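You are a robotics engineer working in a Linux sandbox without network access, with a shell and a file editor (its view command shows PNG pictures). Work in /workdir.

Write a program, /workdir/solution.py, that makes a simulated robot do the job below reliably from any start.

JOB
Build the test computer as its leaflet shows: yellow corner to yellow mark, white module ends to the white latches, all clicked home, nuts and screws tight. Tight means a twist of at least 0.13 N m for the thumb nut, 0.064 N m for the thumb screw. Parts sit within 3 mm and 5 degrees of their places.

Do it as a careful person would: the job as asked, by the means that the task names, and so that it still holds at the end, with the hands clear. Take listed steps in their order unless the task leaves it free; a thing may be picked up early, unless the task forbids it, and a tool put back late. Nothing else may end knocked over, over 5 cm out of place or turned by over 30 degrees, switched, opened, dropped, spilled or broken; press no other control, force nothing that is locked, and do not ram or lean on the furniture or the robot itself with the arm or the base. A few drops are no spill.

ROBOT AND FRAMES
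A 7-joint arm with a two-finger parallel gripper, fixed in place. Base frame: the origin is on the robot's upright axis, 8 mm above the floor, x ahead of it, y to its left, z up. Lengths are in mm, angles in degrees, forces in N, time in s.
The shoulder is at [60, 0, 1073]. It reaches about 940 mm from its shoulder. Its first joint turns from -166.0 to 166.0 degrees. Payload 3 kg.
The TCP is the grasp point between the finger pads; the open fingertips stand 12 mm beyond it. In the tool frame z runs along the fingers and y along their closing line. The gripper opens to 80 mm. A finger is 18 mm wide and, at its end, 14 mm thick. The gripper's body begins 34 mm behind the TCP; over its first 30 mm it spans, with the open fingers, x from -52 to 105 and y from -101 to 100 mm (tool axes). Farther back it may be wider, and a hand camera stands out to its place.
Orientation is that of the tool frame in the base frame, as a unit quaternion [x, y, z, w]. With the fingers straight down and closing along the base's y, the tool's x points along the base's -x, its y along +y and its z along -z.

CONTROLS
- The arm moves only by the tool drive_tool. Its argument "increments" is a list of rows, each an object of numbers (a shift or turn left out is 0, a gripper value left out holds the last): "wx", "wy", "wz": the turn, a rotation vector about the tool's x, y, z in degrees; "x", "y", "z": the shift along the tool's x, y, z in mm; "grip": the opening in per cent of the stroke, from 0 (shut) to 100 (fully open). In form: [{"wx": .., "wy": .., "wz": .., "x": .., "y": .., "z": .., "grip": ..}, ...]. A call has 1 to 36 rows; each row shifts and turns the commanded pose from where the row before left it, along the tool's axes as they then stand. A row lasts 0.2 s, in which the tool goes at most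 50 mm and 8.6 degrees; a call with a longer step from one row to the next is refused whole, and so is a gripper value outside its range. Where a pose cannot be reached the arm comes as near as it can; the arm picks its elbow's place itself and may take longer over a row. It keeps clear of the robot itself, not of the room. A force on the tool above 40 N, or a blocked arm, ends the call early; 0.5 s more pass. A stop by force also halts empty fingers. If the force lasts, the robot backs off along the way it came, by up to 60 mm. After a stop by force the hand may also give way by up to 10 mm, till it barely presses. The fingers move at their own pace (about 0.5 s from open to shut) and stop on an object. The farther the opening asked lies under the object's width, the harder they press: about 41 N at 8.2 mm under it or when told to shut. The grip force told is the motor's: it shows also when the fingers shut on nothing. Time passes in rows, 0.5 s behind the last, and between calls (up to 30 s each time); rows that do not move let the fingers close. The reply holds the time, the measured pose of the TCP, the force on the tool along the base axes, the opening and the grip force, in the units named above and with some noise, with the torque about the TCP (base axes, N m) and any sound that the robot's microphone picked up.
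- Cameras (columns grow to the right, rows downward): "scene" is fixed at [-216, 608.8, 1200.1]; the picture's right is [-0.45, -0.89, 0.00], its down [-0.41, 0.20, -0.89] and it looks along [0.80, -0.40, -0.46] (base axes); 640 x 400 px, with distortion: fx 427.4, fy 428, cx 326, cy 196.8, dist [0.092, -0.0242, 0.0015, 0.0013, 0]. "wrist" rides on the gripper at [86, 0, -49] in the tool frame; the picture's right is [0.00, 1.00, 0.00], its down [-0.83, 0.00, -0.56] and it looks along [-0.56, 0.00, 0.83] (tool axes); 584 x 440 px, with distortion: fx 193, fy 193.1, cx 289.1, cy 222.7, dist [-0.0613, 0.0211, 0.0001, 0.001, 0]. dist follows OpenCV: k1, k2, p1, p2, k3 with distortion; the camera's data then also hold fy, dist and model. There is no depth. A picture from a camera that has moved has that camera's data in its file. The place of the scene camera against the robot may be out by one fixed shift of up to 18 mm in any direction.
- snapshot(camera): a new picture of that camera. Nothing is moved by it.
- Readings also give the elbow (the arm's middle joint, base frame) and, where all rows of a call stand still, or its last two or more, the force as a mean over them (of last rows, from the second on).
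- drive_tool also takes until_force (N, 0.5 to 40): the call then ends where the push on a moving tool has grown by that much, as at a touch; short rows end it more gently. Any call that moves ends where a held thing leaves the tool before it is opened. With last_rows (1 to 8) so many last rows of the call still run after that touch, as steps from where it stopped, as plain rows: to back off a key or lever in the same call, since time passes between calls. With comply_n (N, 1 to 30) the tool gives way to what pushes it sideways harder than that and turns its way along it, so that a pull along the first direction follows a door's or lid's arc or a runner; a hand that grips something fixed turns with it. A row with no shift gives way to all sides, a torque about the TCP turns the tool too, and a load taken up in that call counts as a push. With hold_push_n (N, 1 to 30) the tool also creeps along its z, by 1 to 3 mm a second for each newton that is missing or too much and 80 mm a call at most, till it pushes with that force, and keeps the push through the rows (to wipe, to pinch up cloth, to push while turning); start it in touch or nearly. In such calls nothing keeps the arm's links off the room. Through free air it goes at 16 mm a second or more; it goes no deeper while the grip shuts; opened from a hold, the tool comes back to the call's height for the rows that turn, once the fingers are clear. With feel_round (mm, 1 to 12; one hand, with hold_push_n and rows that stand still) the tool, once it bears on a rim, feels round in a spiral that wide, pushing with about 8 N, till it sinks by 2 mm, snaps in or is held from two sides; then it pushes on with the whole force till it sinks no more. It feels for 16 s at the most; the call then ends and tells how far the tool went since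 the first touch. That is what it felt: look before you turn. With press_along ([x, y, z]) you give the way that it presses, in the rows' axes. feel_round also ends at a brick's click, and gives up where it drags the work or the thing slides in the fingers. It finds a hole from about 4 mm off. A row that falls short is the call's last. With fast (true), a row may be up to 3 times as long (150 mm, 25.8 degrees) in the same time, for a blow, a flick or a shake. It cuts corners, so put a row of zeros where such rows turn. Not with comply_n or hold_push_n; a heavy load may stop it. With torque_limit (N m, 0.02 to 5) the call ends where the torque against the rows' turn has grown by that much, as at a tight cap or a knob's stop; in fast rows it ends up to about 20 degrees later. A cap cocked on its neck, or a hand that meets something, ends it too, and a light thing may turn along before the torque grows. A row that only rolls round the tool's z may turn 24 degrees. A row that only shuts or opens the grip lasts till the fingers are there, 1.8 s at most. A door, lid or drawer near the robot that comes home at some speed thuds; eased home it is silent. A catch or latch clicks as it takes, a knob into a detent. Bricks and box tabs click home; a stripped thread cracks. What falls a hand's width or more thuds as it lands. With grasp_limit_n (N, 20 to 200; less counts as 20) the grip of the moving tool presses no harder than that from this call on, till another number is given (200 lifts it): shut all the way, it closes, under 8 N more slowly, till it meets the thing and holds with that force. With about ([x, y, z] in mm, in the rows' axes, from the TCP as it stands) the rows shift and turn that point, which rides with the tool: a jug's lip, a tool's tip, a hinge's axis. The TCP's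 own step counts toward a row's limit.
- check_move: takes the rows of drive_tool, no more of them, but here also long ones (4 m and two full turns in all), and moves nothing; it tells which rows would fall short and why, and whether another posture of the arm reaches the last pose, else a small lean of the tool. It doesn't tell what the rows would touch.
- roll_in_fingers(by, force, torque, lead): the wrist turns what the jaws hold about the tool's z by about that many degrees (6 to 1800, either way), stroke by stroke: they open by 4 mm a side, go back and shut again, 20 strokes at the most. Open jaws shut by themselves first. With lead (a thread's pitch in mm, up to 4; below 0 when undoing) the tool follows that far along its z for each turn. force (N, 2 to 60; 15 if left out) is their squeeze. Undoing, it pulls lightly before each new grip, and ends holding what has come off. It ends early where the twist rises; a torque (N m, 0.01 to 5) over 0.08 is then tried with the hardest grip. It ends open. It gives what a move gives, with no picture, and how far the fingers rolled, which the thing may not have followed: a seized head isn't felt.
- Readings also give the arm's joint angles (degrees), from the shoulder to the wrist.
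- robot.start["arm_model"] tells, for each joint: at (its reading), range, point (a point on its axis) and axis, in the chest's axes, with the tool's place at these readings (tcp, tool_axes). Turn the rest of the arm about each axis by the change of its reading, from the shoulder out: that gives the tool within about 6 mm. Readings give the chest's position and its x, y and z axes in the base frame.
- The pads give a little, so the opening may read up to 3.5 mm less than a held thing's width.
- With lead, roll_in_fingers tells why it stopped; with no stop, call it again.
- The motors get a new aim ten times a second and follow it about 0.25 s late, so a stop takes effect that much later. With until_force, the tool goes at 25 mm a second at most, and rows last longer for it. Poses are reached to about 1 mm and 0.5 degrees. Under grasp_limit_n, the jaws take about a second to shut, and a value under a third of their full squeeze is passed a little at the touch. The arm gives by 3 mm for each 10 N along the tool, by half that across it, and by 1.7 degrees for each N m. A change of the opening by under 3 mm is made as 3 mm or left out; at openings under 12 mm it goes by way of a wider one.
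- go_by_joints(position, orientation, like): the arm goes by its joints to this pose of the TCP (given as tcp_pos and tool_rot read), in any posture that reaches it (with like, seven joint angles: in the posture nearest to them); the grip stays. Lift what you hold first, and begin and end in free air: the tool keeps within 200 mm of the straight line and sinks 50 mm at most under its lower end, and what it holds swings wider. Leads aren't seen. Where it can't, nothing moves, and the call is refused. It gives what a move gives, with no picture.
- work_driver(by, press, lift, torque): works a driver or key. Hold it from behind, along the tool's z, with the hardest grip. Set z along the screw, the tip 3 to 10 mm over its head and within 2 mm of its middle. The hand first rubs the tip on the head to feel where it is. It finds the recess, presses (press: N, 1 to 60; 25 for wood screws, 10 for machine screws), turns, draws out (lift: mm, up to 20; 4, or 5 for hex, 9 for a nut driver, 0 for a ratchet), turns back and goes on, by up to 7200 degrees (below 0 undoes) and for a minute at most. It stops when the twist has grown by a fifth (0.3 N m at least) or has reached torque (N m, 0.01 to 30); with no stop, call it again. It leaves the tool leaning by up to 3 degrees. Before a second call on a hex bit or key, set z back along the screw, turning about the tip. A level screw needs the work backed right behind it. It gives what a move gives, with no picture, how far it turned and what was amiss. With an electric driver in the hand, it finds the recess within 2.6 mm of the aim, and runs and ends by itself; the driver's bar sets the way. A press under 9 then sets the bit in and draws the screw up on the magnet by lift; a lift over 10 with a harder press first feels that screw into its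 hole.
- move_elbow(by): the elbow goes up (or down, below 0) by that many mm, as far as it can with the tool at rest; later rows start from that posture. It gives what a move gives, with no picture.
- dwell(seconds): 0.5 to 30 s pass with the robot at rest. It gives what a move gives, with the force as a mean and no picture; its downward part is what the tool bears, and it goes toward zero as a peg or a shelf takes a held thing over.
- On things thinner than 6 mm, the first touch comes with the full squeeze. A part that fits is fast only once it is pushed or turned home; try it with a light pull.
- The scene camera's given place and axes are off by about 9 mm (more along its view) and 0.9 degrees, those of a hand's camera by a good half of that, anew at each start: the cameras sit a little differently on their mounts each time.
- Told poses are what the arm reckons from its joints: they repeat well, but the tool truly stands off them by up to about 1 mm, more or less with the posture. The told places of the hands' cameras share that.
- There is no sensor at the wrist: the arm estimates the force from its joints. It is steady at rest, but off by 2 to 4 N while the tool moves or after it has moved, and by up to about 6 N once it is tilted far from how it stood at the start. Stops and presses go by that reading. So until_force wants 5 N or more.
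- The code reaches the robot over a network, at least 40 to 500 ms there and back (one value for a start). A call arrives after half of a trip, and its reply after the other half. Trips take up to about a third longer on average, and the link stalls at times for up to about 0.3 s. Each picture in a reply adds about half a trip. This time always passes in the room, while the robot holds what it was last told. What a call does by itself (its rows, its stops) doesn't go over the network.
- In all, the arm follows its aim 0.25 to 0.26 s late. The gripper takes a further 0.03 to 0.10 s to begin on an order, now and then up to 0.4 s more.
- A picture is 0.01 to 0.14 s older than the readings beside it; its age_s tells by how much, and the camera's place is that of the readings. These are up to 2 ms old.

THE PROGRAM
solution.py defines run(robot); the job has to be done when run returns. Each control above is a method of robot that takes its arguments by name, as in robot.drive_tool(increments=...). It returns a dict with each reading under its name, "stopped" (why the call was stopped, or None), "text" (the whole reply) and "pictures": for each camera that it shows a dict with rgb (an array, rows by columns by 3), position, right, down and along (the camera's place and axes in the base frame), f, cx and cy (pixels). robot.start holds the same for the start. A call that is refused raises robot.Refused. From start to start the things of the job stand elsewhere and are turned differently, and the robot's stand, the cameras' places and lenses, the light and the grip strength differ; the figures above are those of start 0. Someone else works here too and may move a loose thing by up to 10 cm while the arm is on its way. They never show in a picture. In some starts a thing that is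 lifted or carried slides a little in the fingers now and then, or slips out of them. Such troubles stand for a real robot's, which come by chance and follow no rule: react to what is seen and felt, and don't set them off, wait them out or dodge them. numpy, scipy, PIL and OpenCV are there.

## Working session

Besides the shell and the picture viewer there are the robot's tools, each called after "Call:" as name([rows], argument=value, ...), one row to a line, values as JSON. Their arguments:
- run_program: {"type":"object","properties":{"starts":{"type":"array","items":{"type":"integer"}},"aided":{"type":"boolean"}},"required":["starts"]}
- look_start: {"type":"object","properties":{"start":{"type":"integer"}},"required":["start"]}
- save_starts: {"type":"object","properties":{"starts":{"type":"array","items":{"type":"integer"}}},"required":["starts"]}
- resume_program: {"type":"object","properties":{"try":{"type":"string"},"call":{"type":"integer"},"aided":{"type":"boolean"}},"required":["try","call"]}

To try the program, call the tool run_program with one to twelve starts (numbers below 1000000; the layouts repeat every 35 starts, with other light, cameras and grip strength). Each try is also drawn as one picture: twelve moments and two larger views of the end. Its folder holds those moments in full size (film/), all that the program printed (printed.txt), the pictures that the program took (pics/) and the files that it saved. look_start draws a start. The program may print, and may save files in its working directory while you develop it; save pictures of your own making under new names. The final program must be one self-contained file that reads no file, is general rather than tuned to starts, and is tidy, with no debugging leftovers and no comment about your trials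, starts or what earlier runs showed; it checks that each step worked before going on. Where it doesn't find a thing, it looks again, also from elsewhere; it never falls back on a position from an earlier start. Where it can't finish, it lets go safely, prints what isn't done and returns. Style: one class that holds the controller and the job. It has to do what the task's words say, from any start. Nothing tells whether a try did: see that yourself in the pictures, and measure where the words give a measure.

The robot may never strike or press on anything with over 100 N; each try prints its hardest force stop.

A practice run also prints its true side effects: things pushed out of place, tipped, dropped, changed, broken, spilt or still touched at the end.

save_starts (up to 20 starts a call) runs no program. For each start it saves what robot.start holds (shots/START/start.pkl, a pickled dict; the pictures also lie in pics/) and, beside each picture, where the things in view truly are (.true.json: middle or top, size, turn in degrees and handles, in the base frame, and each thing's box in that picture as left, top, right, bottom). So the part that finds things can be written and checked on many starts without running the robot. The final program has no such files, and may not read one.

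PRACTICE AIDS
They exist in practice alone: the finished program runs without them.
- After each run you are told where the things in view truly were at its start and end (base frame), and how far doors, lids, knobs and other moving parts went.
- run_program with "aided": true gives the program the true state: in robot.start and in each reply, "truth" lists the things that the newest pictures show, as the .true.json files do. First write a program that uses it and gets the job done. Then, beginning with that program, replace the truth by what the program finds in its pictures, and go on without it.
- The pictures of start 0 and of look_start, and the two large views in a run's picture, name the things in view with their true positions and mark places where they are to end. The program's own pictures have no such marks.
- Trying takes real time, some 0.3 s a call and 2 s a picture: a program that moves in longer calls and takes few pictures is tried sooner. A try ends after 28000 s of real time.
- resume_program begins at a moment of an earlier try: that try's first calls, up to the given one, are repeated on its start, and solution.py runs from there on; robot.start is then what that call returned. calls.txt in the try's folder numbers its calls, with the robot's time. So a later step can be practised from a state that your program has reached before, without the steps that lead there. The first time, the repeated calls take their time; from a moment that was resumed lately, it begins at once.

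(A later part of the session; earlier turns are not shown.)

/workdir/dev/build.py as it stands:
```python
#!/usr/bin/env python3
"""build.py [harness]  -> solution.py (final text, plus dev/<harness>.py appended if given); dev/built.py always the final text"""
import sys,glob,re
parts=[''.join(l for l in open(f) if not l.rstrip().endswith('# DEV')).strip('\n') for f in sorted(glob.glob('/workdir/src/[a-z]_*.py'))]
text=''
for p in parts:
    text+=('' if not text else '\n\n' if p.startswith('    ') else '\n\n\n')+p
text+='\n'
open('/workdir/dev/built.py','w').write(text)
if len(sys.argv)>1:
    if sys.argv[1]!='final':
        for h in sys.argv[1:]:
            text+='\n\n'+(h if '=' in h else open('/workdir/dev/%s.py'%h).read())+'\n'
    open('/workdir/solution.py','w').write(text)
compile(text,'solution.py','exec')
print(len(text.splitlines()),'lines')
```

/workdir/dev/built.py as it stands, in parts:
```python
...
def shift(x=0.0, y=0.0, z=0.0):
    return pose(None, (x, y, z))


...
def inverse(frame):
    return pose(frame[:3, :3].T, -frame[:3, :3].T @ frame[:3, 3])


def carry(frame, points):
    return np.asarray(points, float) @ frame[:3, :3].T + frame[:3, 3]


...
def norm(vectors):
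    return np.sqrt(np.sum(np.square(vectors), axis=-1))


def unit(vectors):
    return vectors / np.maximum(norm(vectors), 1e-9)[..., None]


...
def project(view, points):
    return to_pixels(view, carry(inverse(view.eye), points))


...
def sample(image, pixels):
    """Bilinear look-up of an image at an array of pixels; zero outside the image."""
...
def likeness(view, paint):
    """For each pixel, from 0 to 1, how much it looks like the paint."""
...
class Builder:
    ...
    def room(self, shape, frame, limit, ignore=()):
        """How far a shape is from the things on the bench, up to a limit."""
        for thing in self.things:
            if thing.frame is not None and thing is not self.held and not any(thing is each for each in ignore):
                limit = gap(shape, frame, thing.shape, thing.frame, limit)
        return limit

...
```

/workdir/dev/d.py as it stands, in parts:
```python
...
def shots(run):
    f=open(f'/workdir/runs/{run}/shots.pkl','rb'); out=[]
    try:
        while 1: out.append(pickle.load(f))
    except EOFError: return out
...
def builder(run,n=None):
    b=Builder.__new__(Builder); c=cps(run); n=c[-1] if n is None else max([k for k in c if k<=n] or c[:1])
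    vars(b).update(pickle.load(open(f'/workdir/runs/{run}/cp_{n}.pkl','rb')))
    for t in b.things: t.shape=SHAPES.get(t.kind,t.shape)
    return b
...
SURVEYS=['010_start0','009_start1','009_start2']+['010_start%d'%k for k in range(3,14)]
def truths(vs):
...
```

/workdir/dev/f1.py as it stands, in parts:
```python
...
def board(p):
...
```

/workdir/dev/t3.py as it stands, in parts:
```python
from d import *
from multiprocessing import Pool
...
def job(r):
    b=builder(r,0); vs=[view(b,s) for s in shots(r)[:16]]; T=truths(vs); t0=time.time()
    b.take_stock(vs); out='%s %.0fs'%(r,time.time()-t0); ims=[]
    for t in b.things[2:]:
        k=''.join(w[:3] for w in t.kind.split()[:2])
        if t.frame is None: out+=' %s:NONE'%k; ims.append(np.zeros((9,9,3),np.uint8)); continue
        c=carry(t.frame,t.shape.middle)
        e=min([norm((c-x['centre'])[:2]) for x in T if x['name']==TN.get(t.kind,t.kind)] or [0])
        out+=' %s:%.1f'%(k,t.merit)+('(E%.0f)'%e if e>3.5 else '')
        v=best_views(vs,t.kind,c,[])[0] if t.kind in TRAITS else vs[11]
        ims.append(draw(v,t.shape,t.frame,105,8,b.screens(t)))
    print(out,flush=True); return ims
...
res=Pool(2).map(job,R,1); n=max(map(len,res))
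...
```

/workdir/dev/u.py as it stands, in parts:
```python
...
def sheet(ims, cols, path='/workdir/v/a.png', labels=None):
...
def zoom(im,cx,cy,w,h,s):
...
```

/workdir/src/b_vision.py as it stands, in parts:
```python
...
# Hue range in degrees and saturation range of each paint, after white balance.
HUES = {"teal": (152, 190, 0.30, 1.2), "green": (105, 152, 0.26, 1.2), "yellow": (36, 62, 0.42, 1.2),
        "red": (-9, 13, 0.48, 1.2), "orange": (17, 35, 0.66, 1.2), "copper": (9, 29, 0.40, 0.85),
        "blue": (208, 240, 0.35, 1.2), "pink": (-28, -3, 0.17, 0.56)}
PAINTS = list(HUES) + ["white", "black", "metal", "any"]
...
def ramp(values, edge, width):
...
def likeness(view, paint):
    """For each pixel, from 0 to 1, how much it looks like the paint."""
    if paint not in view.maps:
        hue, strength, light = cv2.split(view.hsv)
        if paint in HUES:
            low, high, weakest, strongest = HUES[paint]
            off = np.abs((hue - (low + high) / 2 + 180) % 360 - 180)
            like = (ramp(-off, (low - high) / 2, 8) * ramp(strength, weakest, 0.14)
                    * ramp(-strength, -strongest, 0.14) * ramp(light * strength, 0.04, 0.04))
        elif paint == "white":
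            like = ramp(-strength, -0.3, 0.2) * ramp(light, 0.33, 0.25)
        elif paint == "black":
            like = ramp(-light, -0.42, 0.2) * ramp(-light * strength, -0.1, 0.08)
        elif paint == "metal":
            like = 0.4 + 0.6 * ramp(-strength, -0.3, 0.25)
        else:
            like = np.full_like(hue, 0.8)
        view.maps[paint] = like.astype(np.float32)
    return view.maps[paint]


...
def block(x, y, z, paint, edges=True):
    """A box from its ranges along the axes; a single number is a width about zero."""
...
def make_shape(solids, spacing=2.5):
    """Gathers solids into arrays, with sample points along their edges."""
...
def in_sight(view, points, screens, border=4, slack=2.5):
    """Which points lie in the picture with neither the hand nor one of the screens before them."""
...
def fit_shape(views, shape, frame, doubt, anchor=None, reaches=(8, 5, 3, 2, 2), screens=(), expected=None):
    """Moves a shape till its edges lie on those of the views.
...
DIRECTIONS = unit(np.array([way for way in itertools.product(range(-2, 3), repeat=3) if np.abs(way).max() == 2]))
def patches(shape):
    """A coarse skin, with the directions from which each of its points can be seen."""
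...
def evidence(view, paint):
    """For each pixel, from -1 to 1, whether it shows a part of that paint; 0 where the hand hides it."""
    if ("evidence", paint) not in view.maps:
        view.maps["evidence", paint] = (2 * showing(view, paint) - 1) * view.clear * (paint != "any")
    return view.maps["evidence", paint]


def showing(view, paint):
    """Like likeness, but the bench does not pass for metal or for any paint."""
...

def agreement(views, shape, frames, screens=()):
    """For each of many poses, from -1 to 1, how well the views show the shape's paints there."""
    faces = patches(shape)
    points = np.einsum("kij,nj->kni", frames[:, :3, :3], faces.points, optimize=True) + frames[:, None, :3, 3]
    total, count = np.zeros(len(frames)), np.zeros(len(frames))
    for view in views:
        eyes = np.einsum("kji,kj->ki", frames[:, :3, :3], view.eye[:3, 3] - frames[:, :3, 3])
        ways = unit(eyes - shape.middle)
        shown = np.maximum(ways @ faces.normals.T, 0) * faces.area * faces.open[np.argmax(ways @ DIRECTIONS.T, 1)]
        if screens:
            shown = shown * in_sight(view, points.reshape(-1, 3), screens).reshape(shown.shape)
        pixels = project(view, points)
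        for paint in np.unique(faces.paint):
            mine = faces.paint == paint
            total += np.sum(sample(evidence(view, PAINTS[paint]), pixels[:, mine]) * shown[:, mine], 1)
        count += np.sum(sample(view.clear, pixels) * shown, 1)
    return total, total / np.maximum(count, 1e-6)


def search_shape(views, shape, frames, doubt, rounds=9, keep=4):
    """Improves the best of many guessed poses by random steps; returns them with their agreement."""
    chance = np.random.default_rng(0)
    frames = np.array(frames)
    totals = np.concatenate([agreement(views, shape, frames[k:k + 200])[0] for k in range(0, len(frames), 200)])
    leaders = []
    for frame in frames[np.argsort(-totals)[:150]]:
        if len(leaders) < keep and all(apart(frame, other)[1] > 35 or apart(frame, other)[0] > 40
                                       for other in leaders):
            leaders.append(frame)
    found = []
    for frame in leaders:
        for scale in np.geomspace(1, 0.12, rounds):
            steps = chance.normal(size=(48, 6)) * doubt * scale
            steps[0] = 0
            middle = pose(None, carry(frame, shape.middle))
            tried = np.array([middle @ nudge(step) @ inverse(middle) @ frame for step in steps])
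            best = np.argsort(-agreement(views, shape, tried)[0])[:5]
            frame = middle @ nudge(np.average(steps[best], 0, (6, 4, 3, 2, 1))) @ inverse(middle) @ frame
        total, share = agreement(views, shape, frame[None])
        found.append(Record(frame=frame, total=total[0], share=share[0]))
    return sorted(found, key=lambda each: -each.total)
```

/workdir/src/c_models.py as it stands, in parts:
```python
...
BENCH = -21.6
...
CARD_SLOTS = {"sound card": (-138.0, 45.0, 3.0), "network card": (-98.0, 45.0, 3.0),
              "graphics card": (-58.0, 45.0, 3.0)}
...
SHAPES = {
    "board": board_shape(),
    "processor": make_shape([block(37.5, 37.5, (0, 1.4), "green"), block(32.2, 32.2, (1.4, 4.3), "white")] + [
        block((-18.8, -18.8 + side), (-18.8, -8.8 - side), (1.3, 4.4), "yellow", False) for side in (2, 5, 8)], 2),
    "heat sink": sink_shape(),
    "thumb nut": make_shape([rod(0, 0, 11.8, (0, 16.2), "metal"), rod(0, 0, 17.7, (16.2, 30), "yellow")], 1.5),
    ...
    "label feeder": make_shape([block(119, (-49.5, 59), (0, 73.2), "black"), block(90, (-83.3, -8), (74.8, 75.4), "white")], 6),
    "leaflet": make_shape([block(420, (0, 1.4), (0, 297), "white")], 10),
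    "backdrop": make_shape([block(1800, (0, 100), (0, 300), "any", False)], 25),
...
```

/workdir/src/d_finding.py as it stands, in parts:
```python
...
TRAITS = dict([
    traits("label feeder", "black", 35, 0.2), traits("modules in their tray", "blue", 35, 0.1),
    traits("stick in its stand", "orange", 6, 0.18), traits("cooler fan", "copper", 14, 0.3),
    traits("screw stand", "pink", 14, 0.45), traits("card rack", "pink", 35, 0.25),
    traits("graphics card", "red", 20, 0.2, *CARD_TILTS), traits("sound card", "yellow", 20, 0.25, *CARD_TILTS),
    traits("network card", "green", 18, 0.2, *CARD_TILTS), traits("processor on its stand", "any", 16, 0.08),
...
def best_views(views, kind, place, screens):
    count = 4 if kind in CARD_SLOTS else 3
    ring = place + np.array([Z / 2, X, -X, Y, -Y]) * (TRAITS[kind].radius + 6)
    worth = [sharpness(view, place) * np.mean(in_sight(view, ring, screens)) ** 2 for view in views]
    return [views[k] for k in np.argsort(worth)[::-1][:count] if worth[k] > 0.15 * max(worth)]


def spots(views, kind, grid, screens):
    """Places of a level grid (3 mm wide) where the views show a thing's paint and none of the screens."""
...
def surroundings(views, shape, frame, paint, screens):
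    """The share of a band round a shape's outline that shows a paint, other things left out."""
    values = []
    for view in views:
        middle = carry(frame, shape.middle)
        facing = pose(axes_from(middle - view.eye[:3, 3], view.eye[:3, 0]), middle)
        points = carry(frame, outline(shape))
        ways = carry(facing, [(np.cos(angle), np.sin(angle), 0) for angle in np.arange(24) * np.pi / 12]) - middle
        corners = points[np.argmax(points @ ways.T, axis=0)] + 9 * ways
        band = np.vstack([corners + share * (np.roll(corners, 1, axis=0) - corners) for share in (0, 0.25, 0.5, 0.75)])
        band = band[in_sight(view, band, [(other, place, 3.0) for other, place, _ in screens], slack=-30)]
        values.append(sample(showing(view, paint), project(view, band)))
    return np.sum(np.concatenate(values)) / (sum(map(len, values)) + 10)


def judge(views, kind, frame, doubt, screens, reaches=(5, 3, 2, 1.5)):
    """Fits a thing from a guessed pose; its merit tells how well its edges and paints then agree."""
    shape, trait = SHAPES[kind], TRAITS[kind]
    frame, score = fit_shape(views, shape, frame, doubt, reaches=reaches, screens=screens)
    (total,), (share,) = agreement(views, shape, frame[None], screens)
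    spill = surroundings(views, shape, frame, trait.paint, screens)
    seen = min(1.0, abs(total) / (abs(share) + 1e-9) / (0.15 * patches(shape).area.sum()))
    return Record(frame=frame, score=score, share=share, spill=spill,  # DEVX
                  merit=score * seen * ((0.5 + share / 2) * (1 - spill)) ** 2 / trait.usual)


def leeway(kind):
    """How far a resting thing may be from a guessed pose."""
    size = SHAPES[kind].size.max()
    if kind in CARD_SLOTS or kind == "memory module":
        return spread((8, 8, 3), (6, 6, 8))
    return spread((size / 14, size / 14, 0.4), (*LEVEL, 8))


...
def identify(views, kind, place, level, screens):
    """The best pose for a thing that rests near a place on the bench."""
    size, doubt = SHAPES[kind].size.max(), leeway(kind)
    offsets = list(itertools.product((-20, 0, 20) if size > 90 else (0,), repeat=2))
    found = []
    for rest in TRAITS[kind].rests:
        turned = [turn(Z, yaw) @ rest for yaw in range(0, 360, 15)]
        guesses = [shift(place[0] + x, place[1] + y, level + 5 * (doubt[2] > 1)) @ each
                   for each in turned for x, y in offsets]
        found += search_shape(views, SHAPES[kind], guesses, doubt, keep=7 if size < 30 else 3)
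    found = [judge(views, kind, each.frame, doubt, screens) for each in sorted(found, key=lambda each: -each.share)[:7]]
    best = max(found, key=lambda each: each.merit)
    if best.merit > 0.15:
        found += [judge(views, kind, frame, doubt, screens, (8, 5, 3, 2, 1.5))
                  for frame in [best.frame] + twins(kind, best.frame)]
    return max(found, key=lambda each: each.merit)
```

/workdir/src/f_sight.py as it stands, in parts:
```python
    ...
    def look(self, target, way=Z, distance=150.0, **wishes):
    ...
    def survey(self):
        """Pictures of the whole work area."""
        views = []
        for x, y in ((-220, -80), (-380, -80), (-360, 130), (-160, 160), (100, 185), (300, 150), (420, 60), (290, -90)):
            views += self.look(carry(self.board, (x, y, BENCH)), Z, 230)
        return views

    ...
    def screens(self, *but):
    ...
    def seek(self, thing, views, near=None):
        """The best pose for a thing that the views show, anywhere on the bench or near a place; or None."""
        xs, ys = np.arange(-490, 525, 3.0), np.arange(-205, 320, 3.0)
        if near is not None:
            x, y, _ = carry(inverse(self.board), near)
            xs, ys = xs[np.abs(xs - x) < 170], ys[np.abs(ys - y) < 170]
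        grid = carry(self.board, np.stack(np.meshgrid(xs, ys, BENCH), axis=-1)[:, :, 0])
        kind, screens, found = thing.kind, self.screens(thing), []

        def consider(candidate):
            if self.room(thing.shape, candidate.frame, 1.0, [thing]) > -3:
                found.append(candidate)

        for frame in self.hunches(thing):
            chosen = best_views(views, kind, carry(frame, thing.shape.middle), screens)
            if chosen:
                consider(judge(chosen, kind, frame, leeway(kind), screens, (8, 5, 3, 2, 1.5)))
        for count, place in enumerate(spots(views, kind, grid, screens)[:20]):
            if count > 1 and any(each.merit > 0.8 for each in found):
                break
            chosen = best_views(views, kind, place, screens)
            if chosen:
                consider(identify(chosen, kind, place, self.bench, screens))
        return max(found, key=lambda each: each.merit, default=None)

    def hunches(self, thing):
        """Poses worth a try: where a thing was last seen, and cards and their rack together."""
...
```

View /workdir/v/a.png

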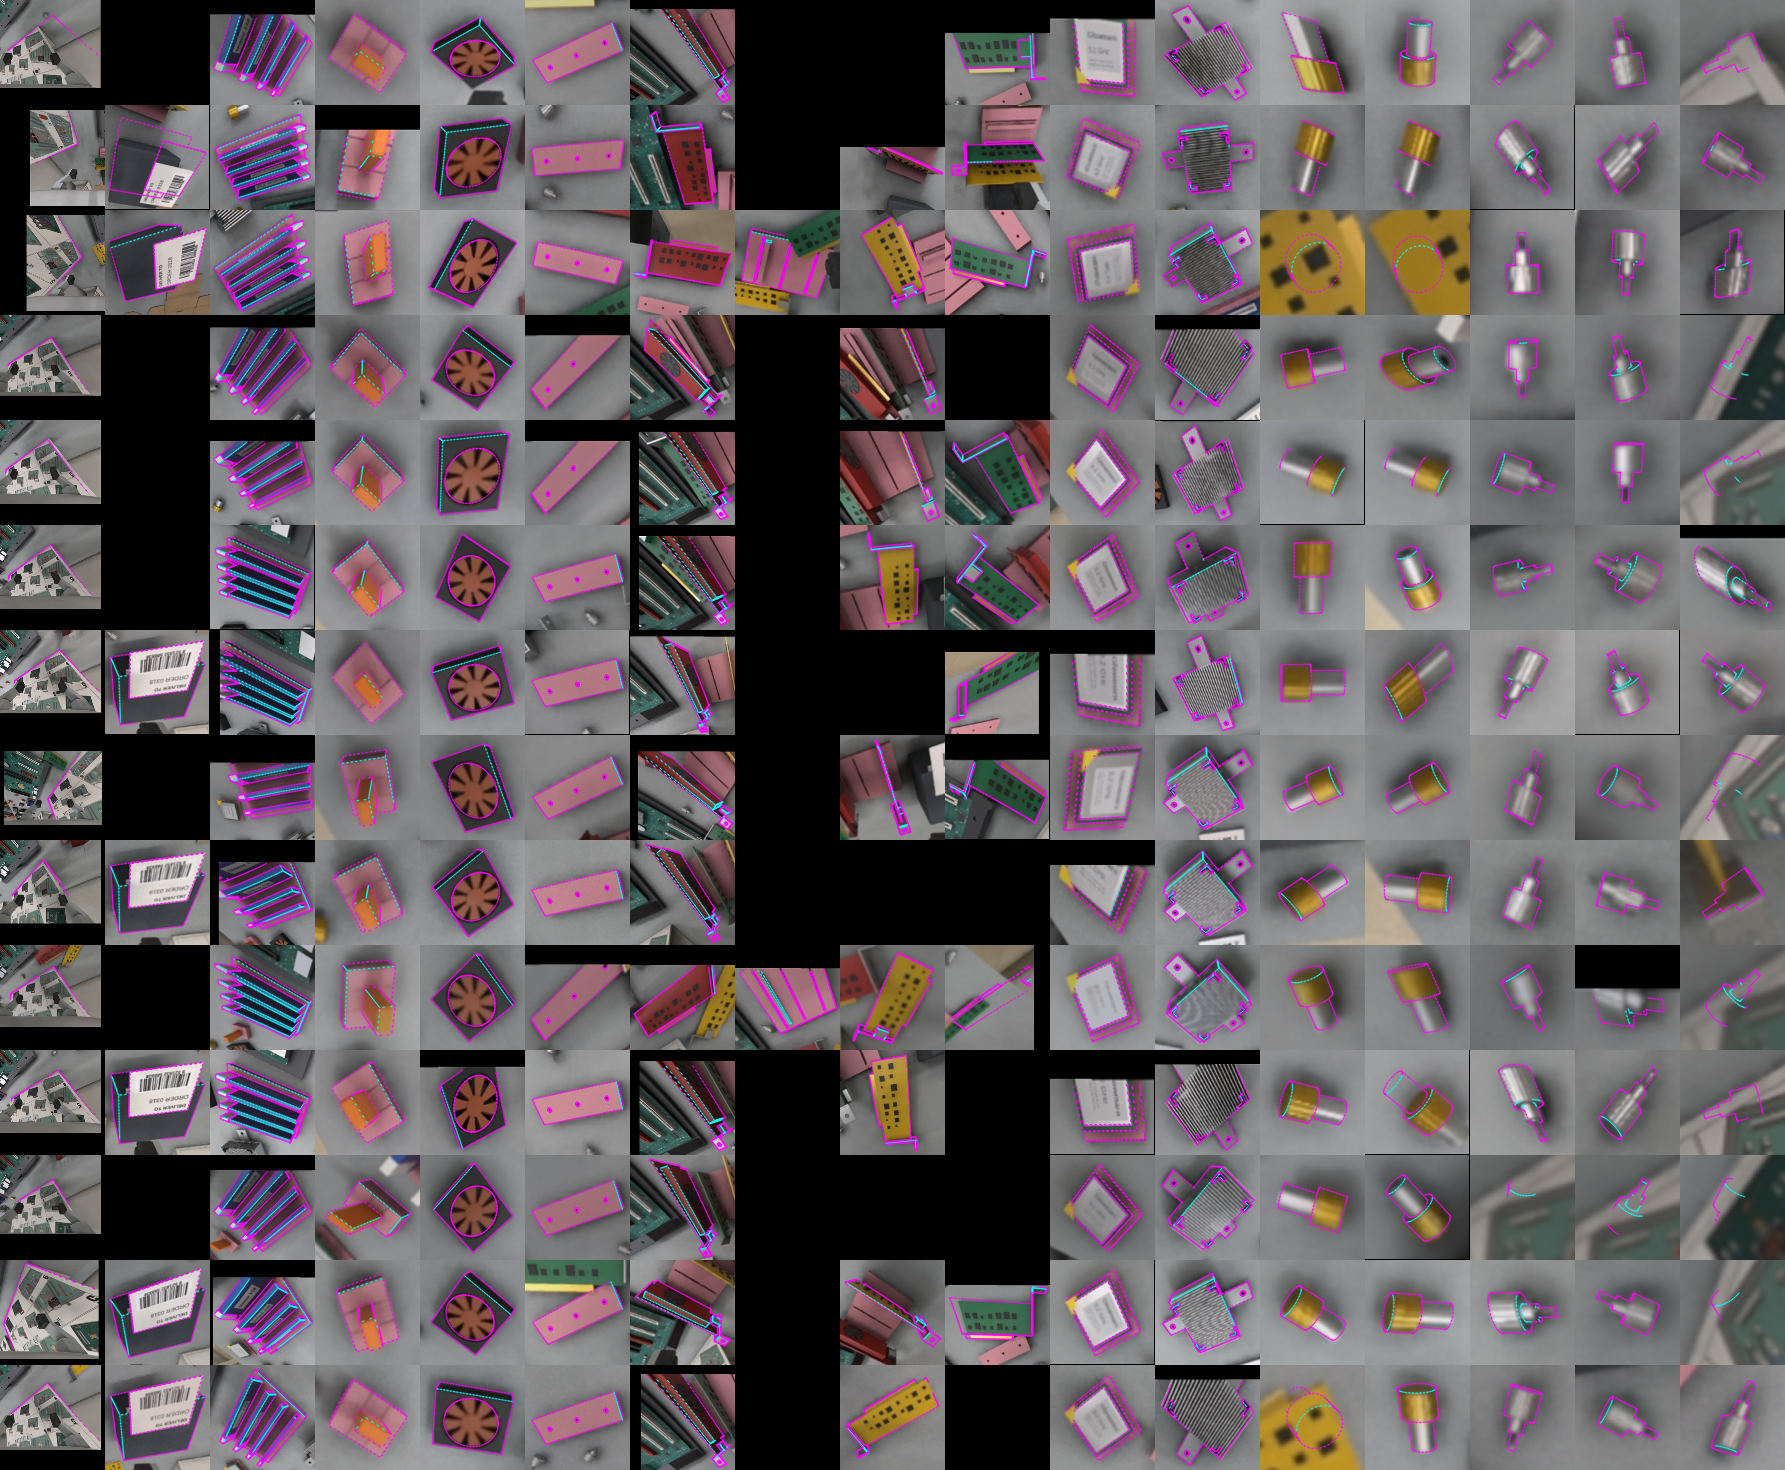

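```bash
cd /workdir && python3 - <<'EOF'
s=open('src/b_vision.py').read()
a=s.index('def agreement'); b=s.index('def search_shape')
s=s[:a]+'''def exposed(view, shape, frames, screens=()):
    """For each of many poses, the pixels of a shape's patches and the areas with which the view shows them."""
    faces = patches(shape)
    points = faces.points @ frames[:, :3, :3].transpose(0, 2, 1) + frames[:, None, :3, 3]
    eyes = np.einsum("kji,kj->ki", frames[:, :3, :3], view.eye[:3, 3] - frames[:, :3, 3])
    ways = unit(eyes - shape.middle)
    shown = np.maximum(ways @ faces.normals.T, 0) * faces.area * faces.open[np.argmax(ways @ DIRECTIONS.T, 1)]
    if screens:
        shown = shown * in_sight(view, points.reshape(-1, 3), screens).reshape(shown.shape)
    return project(view, points), shown


def agreement(views, shape, frames, screens=()):
    """For each of many poses, how well the views show the shape's paints there: in all, and from -1 to 1."""
    paints = patches(shape).paint
    total, count = np.zeros(len(frames)), np.zeros(len(frames))
    for view in views:
        pixels, shown = exposed(view, shape, frames, screens)
        for paint in np.unique(paints):
            mine = paints == paint
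            total += np.sum(sample(evidence(view, PAINTS[paint]), pixels[:, mine]) * shown[:, mine], 1)
        count += np.sum(sample(view.clear, pixels) * shown, 1)
    return total, total / np.maximum(count, 1e-6)


'''+s[b:]
open('src/b_vision.py','w').write(s)
s=open('src/c_models.py').read()
s=s.replace('''make_shape([block(420, (0, 1.4), (0, 297), "white")], 10)''','''make_shape([block(420, (0, 1.4), (0, 297), "white"), block(410, (1.4, 90), (5, 290), "any", False)], 10)''')
open('src/c_models.py','w').write(s)
s=open('src/d_finding.py').read()
s=s.replace('''        band = band[in_sight(view, band, [(other, place, 3.0) for other, place, _ in screens], slack=-30)]
        values.append(sample(showing(view, paint), project(view, band)))''','''        band = band[in_sight(view, band, (), slack=-30)]
        bare = in_sight(view, band, [(other, place, 3.0) for other, place, _ in screens], slack=-30)
        values.append(sample(showing(view, paint), project(view, band)) * np.where(bare, 1, 0.5))''').replace("that shows a paint, other things left out.","that shows a paint; on other things it counts half.")
a=s.index('def judge'); b=s.index('def leeway')
s=s[:a]+'''def telling_views(views, shape, frame, screens):
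    """The views that show most of a shape, the best first."""
    worth = []
    for view in views:
        toward = view.eye[:3, 3] - carry(frame, shape.middle)
        worth.append(exposed(view, shape, frame[None], screens)[1].sum() * toward[2] / norm(toward) ** 3)
    return [views[k] for k in np.argsort(worth)[::-1] if worth[k] > 0.12 * max(max(worth), 1e-9)]


def judge(views, kind, frame, doubt, screens, reaches=(5, 3, 2, 1.5)):
    """Fits a thing from a guessed pose; a merit of about 1 tells that its edges and paints then agree."""
    shape, trait = SHAPES[kind], TRAITS[kind]
    views = telling_views(views, shape, frame, screens)[:7]
    if not views:
        return Record(frame=frame, merit=0.0)
    frame, score = fit_shape(views[:4], shape, frame, doubt, reaches=reaches, screens=screens)
    share = agreement(views, shape, frame[None], screens)[1][0]
    spill = surroundings(views[:3], shape, frame, trait.paint, screens)
    return Record(frame=frame, merit=score * ((0.5 + share / 2) * (1 - spill)) ** 2 / trait.usual)


'''+s[b:]
s=s.replace('''    found = []
    for rest in TRAITS''','''    found, chosen = [], best_views(views, kind, place, screens)
    for rest in TRAITS''').replace("found += search_shape(views,","found += search_shape(chosen,").replace("count = 4 if kind","count = 5 if kind").replace("worth[k] > 0.15 * max(worth)]","worth[k] > 0.08 * max(worth)]")
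s=s.replace("key=lambda each: -each.share)[:7]]","key=lambda each: -each.share)[:7 if size < 30 else 5]]")
open('src/d_finding.py','w').write(s)
s=open('src/f_sight.py').read()
a=s.index('        def consider'); b=s.index('        return max(found, key=lambda each: each.merit, default')
s=s[:a]+'''        mates = [other for other in self.things if other is thing or {kind, other.kind} in NESTED]

        def consider(candidate):
            if self.room(thing.shape, candidate.frame, 1.0, mates) > -3:
                found.append(candidate)

        for frame in self.hunches(thing):
            consider(judge(views, kind, frame, leeway(kind) / 2, screens, (8, 5, 3, 2, 1.5)))
        for count, place in enumerate(spots(views, kind, grid, screens)[:14]):
            if any(each.merit > 1.2 - 0.1 * count for each in found):
                break
            consider(identify(views, kind, place, self.bench, screens))
'''+s[b:]
s=s.replace("np.arange(-490, 525","np.arange(-550, 525").replace("found = thing.kind, self.screens(thing), []\n\n","found = thing.kind, self.screens(thing), []\n").replace("1.2 - 0.1 * count","1.2 - 0.05 * count")
open('src/f_sight.py','w').write(s)
s=open('src/d_finding.py').read()
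s=s.replace("LEVEL =",'''NESTED = [{"card rack", kind} for kind in CARD_SLOTS] + [
    {"module tray", "memory module"}, {"stick stand", "boot stick"}, {"screw stand", "thumb screw"}]
LEVEL =''')
open('src/d_finding.py','w').write(s)
EOF
sed -i 's/v=best_views(vs,t.kind,c,\[\])\[0\] if/v=telling_views(vs,t.shape,t.frame,b.screens(t))[0] if/' dev/t3.py
export OMP_NUM_THREADS=1 OPENBLAS_NUM_THREADS=1; python3 dev/build.py; timeout 570 python3 dev/t3.py
```

```text
1257 lines
009_start1 30s lea:0.0 labfee:1.7 modin:2.5 stiin:1.1 coofan:1.4 scrsta:1.4 gracar:1.6 carrac:1.7 soucar:1.2 netcar:1.0 proon:1.8 heasin:2.1 thunut:1.9 thunut:1.6 thuscr:1.4 thuscr:1.3 thuscr:1.1
010_start0 42s lea:0.0 labfee:0.8 modin:1.7 stiin:1.6 coofan:1.4 scrsta:1.4 gracar:1.1 carrac:1.4 soucar:1.2 netcar:1.9 proon:2.1 heasin:1.5 thunut:1.6 thunut:1.3 thuscr:1.5 thuscr:1.0 thuscr:0.8
009_start2 45s lea:0.0(E14) labfee:0.3(E967) modin:2.3 stiin:1.2 coofan:1.7 scrsta:1.5 gracar:1.6 carrac:1.7 soucar:1.6 netcar:1.7 proon:1.7 heasin:1.6 thunut:1.6 thunut:1.4 thuscr:1.7 thuscr:1.2 thuscr:0.9
010_start3 62s lea:0.0 labfee:NONE modin:1.6 stiin:1.2 coofan:1.2 scrsta:1.3 gracar:1.0 carrac:1.0 soucar:1.1 netcar:0.8 proon:1.7 heasin:1.2 thunut:1.4 thunut:1.0 thuscr:1.2 thuscr:1.1 thuscr:1.0
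010_start4 40s lea:0.0 labfee:NONE modin:1.9 stiin:1.3 coofan:1.5 scrsta:1.3 gracar:1.2 carrac:1.4 soucar:0.9 netcar:1.6 proon:1.6 heasin:1.7 thunut:1.5 thunut:1.2 thuscr:1.3 thuscr:1.1 thuscr:1.0
010_start6 18s lea:0.0 labfee:1.5 modin:2.3 stiin:1.6 coofan:1.6 scrsta:1.4 gracar:1.1 carrac:1.3 soucar:1.1 netcar:1.9 proon:2.2 heasin:2.0 thunut:1.5 thunut:1.4 thuscr:2.0 thuscr:1.6 thuscr:1.5
010_start5 40s lea:0.0 labfee:NONE modin:1.5 stiin:1.5 coofan:1.5 scrsta:1.3 gracar:1.1 carrac:1.8 soucar:2.1 netcar:1.7 proon:1.6 heasin:1.4 thunut:1.7 thunut:1.1 thuscr:1.2 thuscr:1.1 thuscr:0.9
010_start7 78s lea:0.0 labfee:NONE modin:2.0 stiin:1.2 coofan:1.6 scrsta:1.3 gracar:1.1 carrac:1.1 soucar:0.9 netcar:1.9 proon:1.5 heasin:0.7 thunut:1.4 thunut:1.1 thuscr:1.1 thuscr:1.0 thuscr:0.6(E742)
010_start8 69s lea:0.0 labfee:0.9 modin:2.6 stiin:1.4 coofan:1.6 scrsta:1.3 gracar:1.0 carrac:0.4 soucar:0.7 netcar:NONE proon:1.8 heasin:0.8 thunut:1.6 thunut:0.9 thuscr:1.3 thuscr:1.7 thuscr:0.9
010_start10 25s lea:0.0 labfee:1.3 modin:2.2 stiin:1.7 coofan:1.5 scrsta:1.5 gracar:1.2 carrac:1.9 soucar:1.6 netcar:0.4 proon:2.1 heasin:2.3 thunut:1.8 thunut:0.6(E7) thuscr:1.3 thuscr:1.9 thuscr:1.4
010_start9 136s lea:0.0 labfee:NONE modin:0.9 stiin:0.7 coofan:1.1 scrsta:1.0 gracar:0.8 carrac:2.0 soucar:1.4 netcar:0.8(E84) proon:0.8 heasin:0.7 thunut:0.8 thunut:0.7 thuscr:0.9 thuscr:0.7 thuscr:0.6(E750)
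010_start11 120s lea:0.0 labfee:NONE modin:2.0 stiin:1.3 coofan:1.5 scrsta:1.3 gracar:0.8 carrac:NONE soucar:0.4 netcar:NONE proon:1.5 heasin:1.1 thunut:1.0 thunut:1.0 thuscr:0.8 thuscr:0.7 thuscr:0.6(E777)
010_start12 36s lea:0.0 labfee:1.6 modin:2.1 stiin:1.3 coofan:1.4 scrsta:1.3 gracar:1.2 carrac:1.1 soucar:1.1 netcar:1.9 proon:1.4 heasin:1.6 thunut:1.4 thunut:1.7 thuscr:1.3 thuscr:1.1 thuscr:0.8
010_start13 43s lea:0.0 labfee:1.5 modin:2.0 stiin:1.3 coofan:1.3 scrsta:1.3 gracar:1.0 carrac:1.0 soucar:1.7 netcar:NONE proon:1.6 heasin:1.5 thunut:1.8 thunut:1.1 thuscr:1.2 thuscr:1.2 thuscr:1.3
```

```bash
cd /workdir && export OMP_NUM_THREADS=1 OPENBLAS_NUM_THREADS=1; cat > dev/t4.py <<'EOF'
from d import *
ims=[]
for k in (9,11,13,8):
    r=SURVEYS[k]; b=builder(r,0); vs=[view(b,s) for s in shots(r)[:16]]; T=truths(vs)
    c=[np.array(t['centre']) for t in T if t['name']=='network card'][0]
    for v in vs[8:12]:
        p=project(v,c); ims.append(np.hstack([zoom(np.clip(v.image*255,0,255).astype(np.uint8),*p,220,220,1),np.dstack([zoom((likeness(v,q)*255).astype(np.uint8),*p,220,220,1) for q in('pink','green','yellow')])]))
        print(k,sample(v.hsv,p[None]+[[0,0],[4,4],[-4,4]]).round(2).tolist())
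    F=b.board@shift(-470,76,BENCH); x=judge(vs,'label feeder',F,leeway('label feeder'),b.screens()); 
    grid=carry(b.board,np.stack(np.meshgrid(np.arange(-550,525,3.),np.arange(-205,320,3.),BENCH),-1)[:,:,0])
    print('feeder',x.merit,carry(inverse(b.board),spots(vs,'label feeder',grid,b.screens())[:4]).round().tolist())
sheet(ims,4)
EOF
python3 dev/t4.py | cut -c1-200 | sed 's/\([0-9]\.[0-9][0-9]\)[0-9]*/\1/g'
```

```text
9 [[0.0, 0.0, 0.0], [0.0, 0.0, 0.0], [0.0, 0.0, 0.0]]
9 [[139.25, 0.25, 0.41], [119.69, 0.09, 0.25], [140.91, 0.25, 0.40]]
9 [[0.0, 0.0, 0.0], [0.0, 0.0, 0.0], [0.0, 0.0, 0.0]]
9 [[0.0, 0.0, 0.0], [0.0, 0.0, 0.0], [0.0, 0.0, 0.0]]
feeder 1.03 [[524.0, 20.0, 27.0], [-436.0, 122.0, 27.0], [128.0, 17.0, 27.0], [-400.0, 26.0, 27.0]]
11 [[128.99, 0.15, 0.15], [136.08, 0.28, 0.18], [107.79, 0.11, 0.15]]
11 [[74.59, 0.17, 0.21], [66.97, 0.05, 0.27], [135.50, 0.05, 0.41]]
11 [[46.54, 0.28, 0.15], [46.84, 0.34, 0.10], [122.91, 0.25, 0.27]]
11 [[0.0, 0.0, 0.0], [0.0, 0.0, 0.0], [0.0, 0.0, 0.0]]
feeder 0.72 [[524.0, 20.0, 27.0], [-400.0, 38.0, 27.0], [-427.0, 119.0, 27.0], [-271.0, 179.0, 27.0]]
13 [[102.54, 0.14, 0.17], [134.5, 0.20, 0.17], [58.29, 0.07, 0.18]]
13 [[93.79, 0.15, 0.21], [127.52, 0.15, 0.25], [142.19, 0.23, 0.37]]
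13 [[59.68, 0.17, 0.23], [60.70, 0.15, 0.20], [127.83, 0.18, 0.31]]
13 [[0.0, 0.0, 0.0], [0.0, 0.0, 0.0], [0.0, 0.0, 0.0]]
feeder 1.49 [[524.0, 11.0, 27.0], [122.0, -4.0, 27.0], [-433.0, 119.0, 27.0], [-403.0, 35.0, 27.0]]
8 [[110.83, 0.14, 0.15], [132.64, 0.23, 0.23], [67.12, 0.10, 0.18]]
8 [[66.29, 0.20, 0.17], [89.73, 0.18, 0.18], [132.97, 0.20, 0.37]]
8 [[28.29, 0.31, 0.23], [24.51, 0.34, 0.12], [109.79, 0.20, 0.31]]
8 [[0.0, 0.0, 0.0], [0.0, 0.0, 0.0], [0.0, 0.0, 0.0]]
feeder 0.92 [[524.0, 23.0, 27.0], [-421.0, 125.0, 27.0], [-322.0, 194.0, 27.0], [122.0, -7.0, 27.0]]
```

View /workdir/v/a.png

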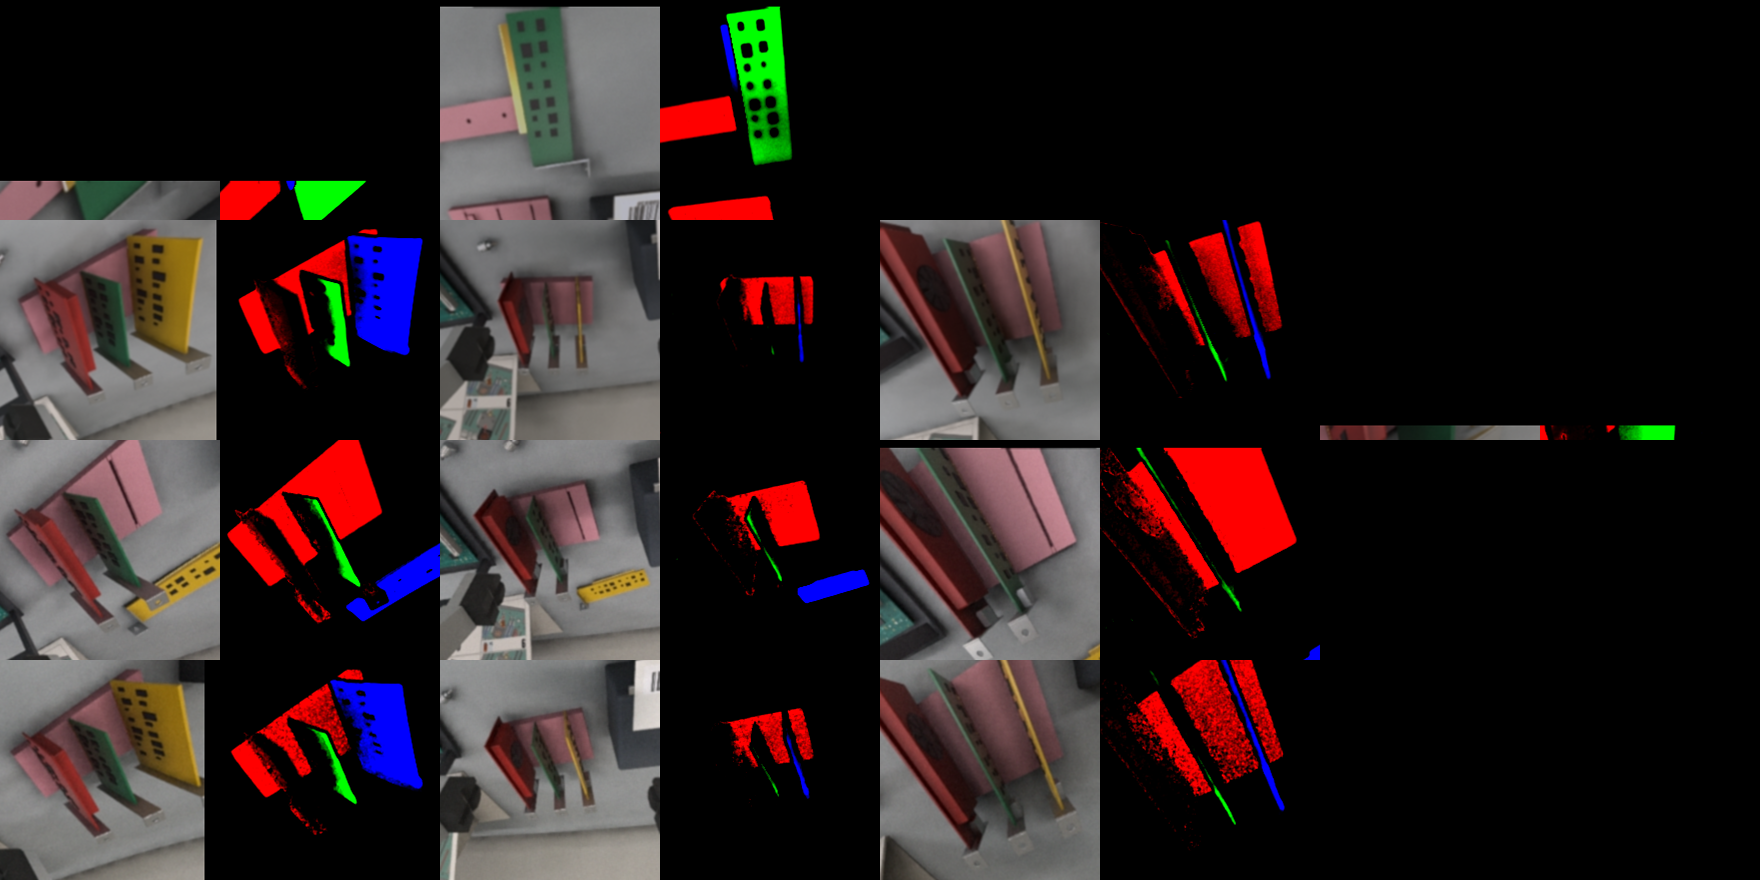

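```bash
cd /workdir && python3 - <<'EOF'
s=open('src/b_vision.py').read()
s=s.replace('"green": (105, 152, 0.26, 1.2)','"green": (80, 154, 0.15, 1.2)').replace('"pink": (-28, -3, 0.17, 0.56)','"pink": (-28, 4, 0.17, 0.52)').replace('"yellow": (36, 62','"yellow": (33, 62')
s=s.replace("ramp(light * strength, 0.04, 0.04))","ramp(light * strength, 0.03, 0.03))")
s=s.replace('''        view.maps["evidence", paint] = (2 * showing(view, paint) - 1) * view.clear * (paint != "any")
''','''        like = showing(view, paint)
        if paint in HUES:
            like = np.maximum(like, 0.42 * ramp(-view.hsv[..., 2], -0.24, 0.12))
        view.maps["evidence", paint] = (2 * like - 1) * view.clear * (paint != "any")
''').replace("0 where the hand hides it.","about 0 if dark or hidden.")
open('src/b_vision.py','w').write(s)
s=open('src/d_finding.py').read()
s=s.replace("offsets = list(itertools.product((-20, 0, 20) if size > 90 else (0,), repeat=2))","span = TRAITS[kind].radius // 17\n    offsets = list(itertools.product(np.arange(-span, span + 1) * 21, repeat=2))")
open('src/d_finding.py','w').write(s)
s=open('src/f_sight.py').read()
s=s.replace('''((-220, -80), (-380, -80), (-360, 130), (-160, 160), (100, 185), (300, 150), (420, 60), (290, -90)):
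            views += self.look(carry(self.board, (x, y, BENCH)), Z, 230)''','''((-100, -160), (-250, -120), (-400, -110), (-420, 60), (-330, 200), (-205, 60), (-120, 190),
                     (110, 190), (290, 170), (430, 120), (410, -70), (230, -110)):
            views += self.look(carry(self.board, (x, y, BENCH)), Z, 230, ideal=5, rolls=range(-30, 31, 15)) or self.look(
                carry(self.board, (x, y, BENCH)), Z, 230)''')
open('src/f_sight.py','w').write(s)
EOF
export OMP_NUM_THREADS=1 OPENBLAS_NUM_THREADS=1; python3 dev/build.py; timeout 570 python3 dev/t3.py 2 3 8 9 10 11 13 7
```

```text
1263 lines
009_start2 27s lea:0.0(E14) labfee:2.3(E12) modin:2.4 stiin:1.4 coofan:1.7 scrsta:1.5 gracar:1.8 carrac:1.8 soucar:1.7 netcar:2.1 proon:2.5 heasin:1.6 thunut:1.7 thunut:1.5 thuscr:1.7 thuscr:1.2 thuscr:0.9
010_start3 48s lea:0.0 labfee:NONE modin:1.7 stiin:1.3 coofan:1.2 scrsta:1.3 gracar:1.1 carrac:1.6 soucar:1.2 netcar:1.2 proon:2.4 heasin:1.2 thunut:1.5 thunut:1.2 thuscr:1.2 thuscr:1.1 thuscr:1.0
010_start8 46s lea:0.0 labfee:0.9 modin:2.7 stiin:1.5 coofan:1.7 scrsta:1.3 gracar:1.0 carrac:1.6 soucar:1.0 netcar:0.7 proon:2.5 heasin:0.9 thunut:1.6 thunut:1.9 thuscr:1.3 thuscr:1.7 thuscr:0.9
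010_start10 19s lea:0.0 labfee:1.3 modin:2.4 stiin:1.9 coofan:1.6 scrsta:1.5 gracar:1.3 carrac:1.1 soucar:1.6 netcar:1.0 proon:3.2 heasin:2.3 thunut:1.9 thunut:0.6(E11) thuscr:1.3 thuscr:1.5 thuscr:1.9
010_start9 110s lea:0.0 labfee:NONE modin:1.1 stiin:0.9 coofan:1.1 scrsta:1.0 gracar:0.9 carrac:1.9 soucar:1.4 netcar:1.7 proon:1.2 heasin:0.7 thunut:0.8 thunut:0.7 thuscr:0.9 thuscr:0.7 thuscr:0.6(E750)
010_start11 79s lea:0.0 labfee:0.7 modin:2.1 stiin:1.4 coofan:1.6 scrsta:1.3 gracar:1.0 carrac:1.3 soucar:1.1 netcar:0.6 proon:2.2 heasin:1.1 thunut:1.2 thunut:1.0 thuscr:0.8 thuscr:0.7 thuscr:0.6(E777)
010_start13 32s lea:0.0 labfee:1.5 modin:2.2 stiin:1.4 coofan:1.3 scrsta:1.3 gracar:1.1 carrac:1.2 soucar:1.7 netcar:0.8 proon:2.4 heasin:1.5 thunut:1.9 thunut:1.1 thuscr:1.2 thuscr:1.2 thuscr:1.3
010_start7 51s lea:0.0 labfee:1.0 modin:2.2 stiin:1.3 coofan:1.7 scrsta:1.3 gracar:1.2 carrac:1.1 soucar:1.4 netcar:2.3 proon:2.4 heasin:0.7 thunut:1.5 thunut:1.2 thuscr:1.1 thuscr:1.0 thuscr:0.6(E742)
```

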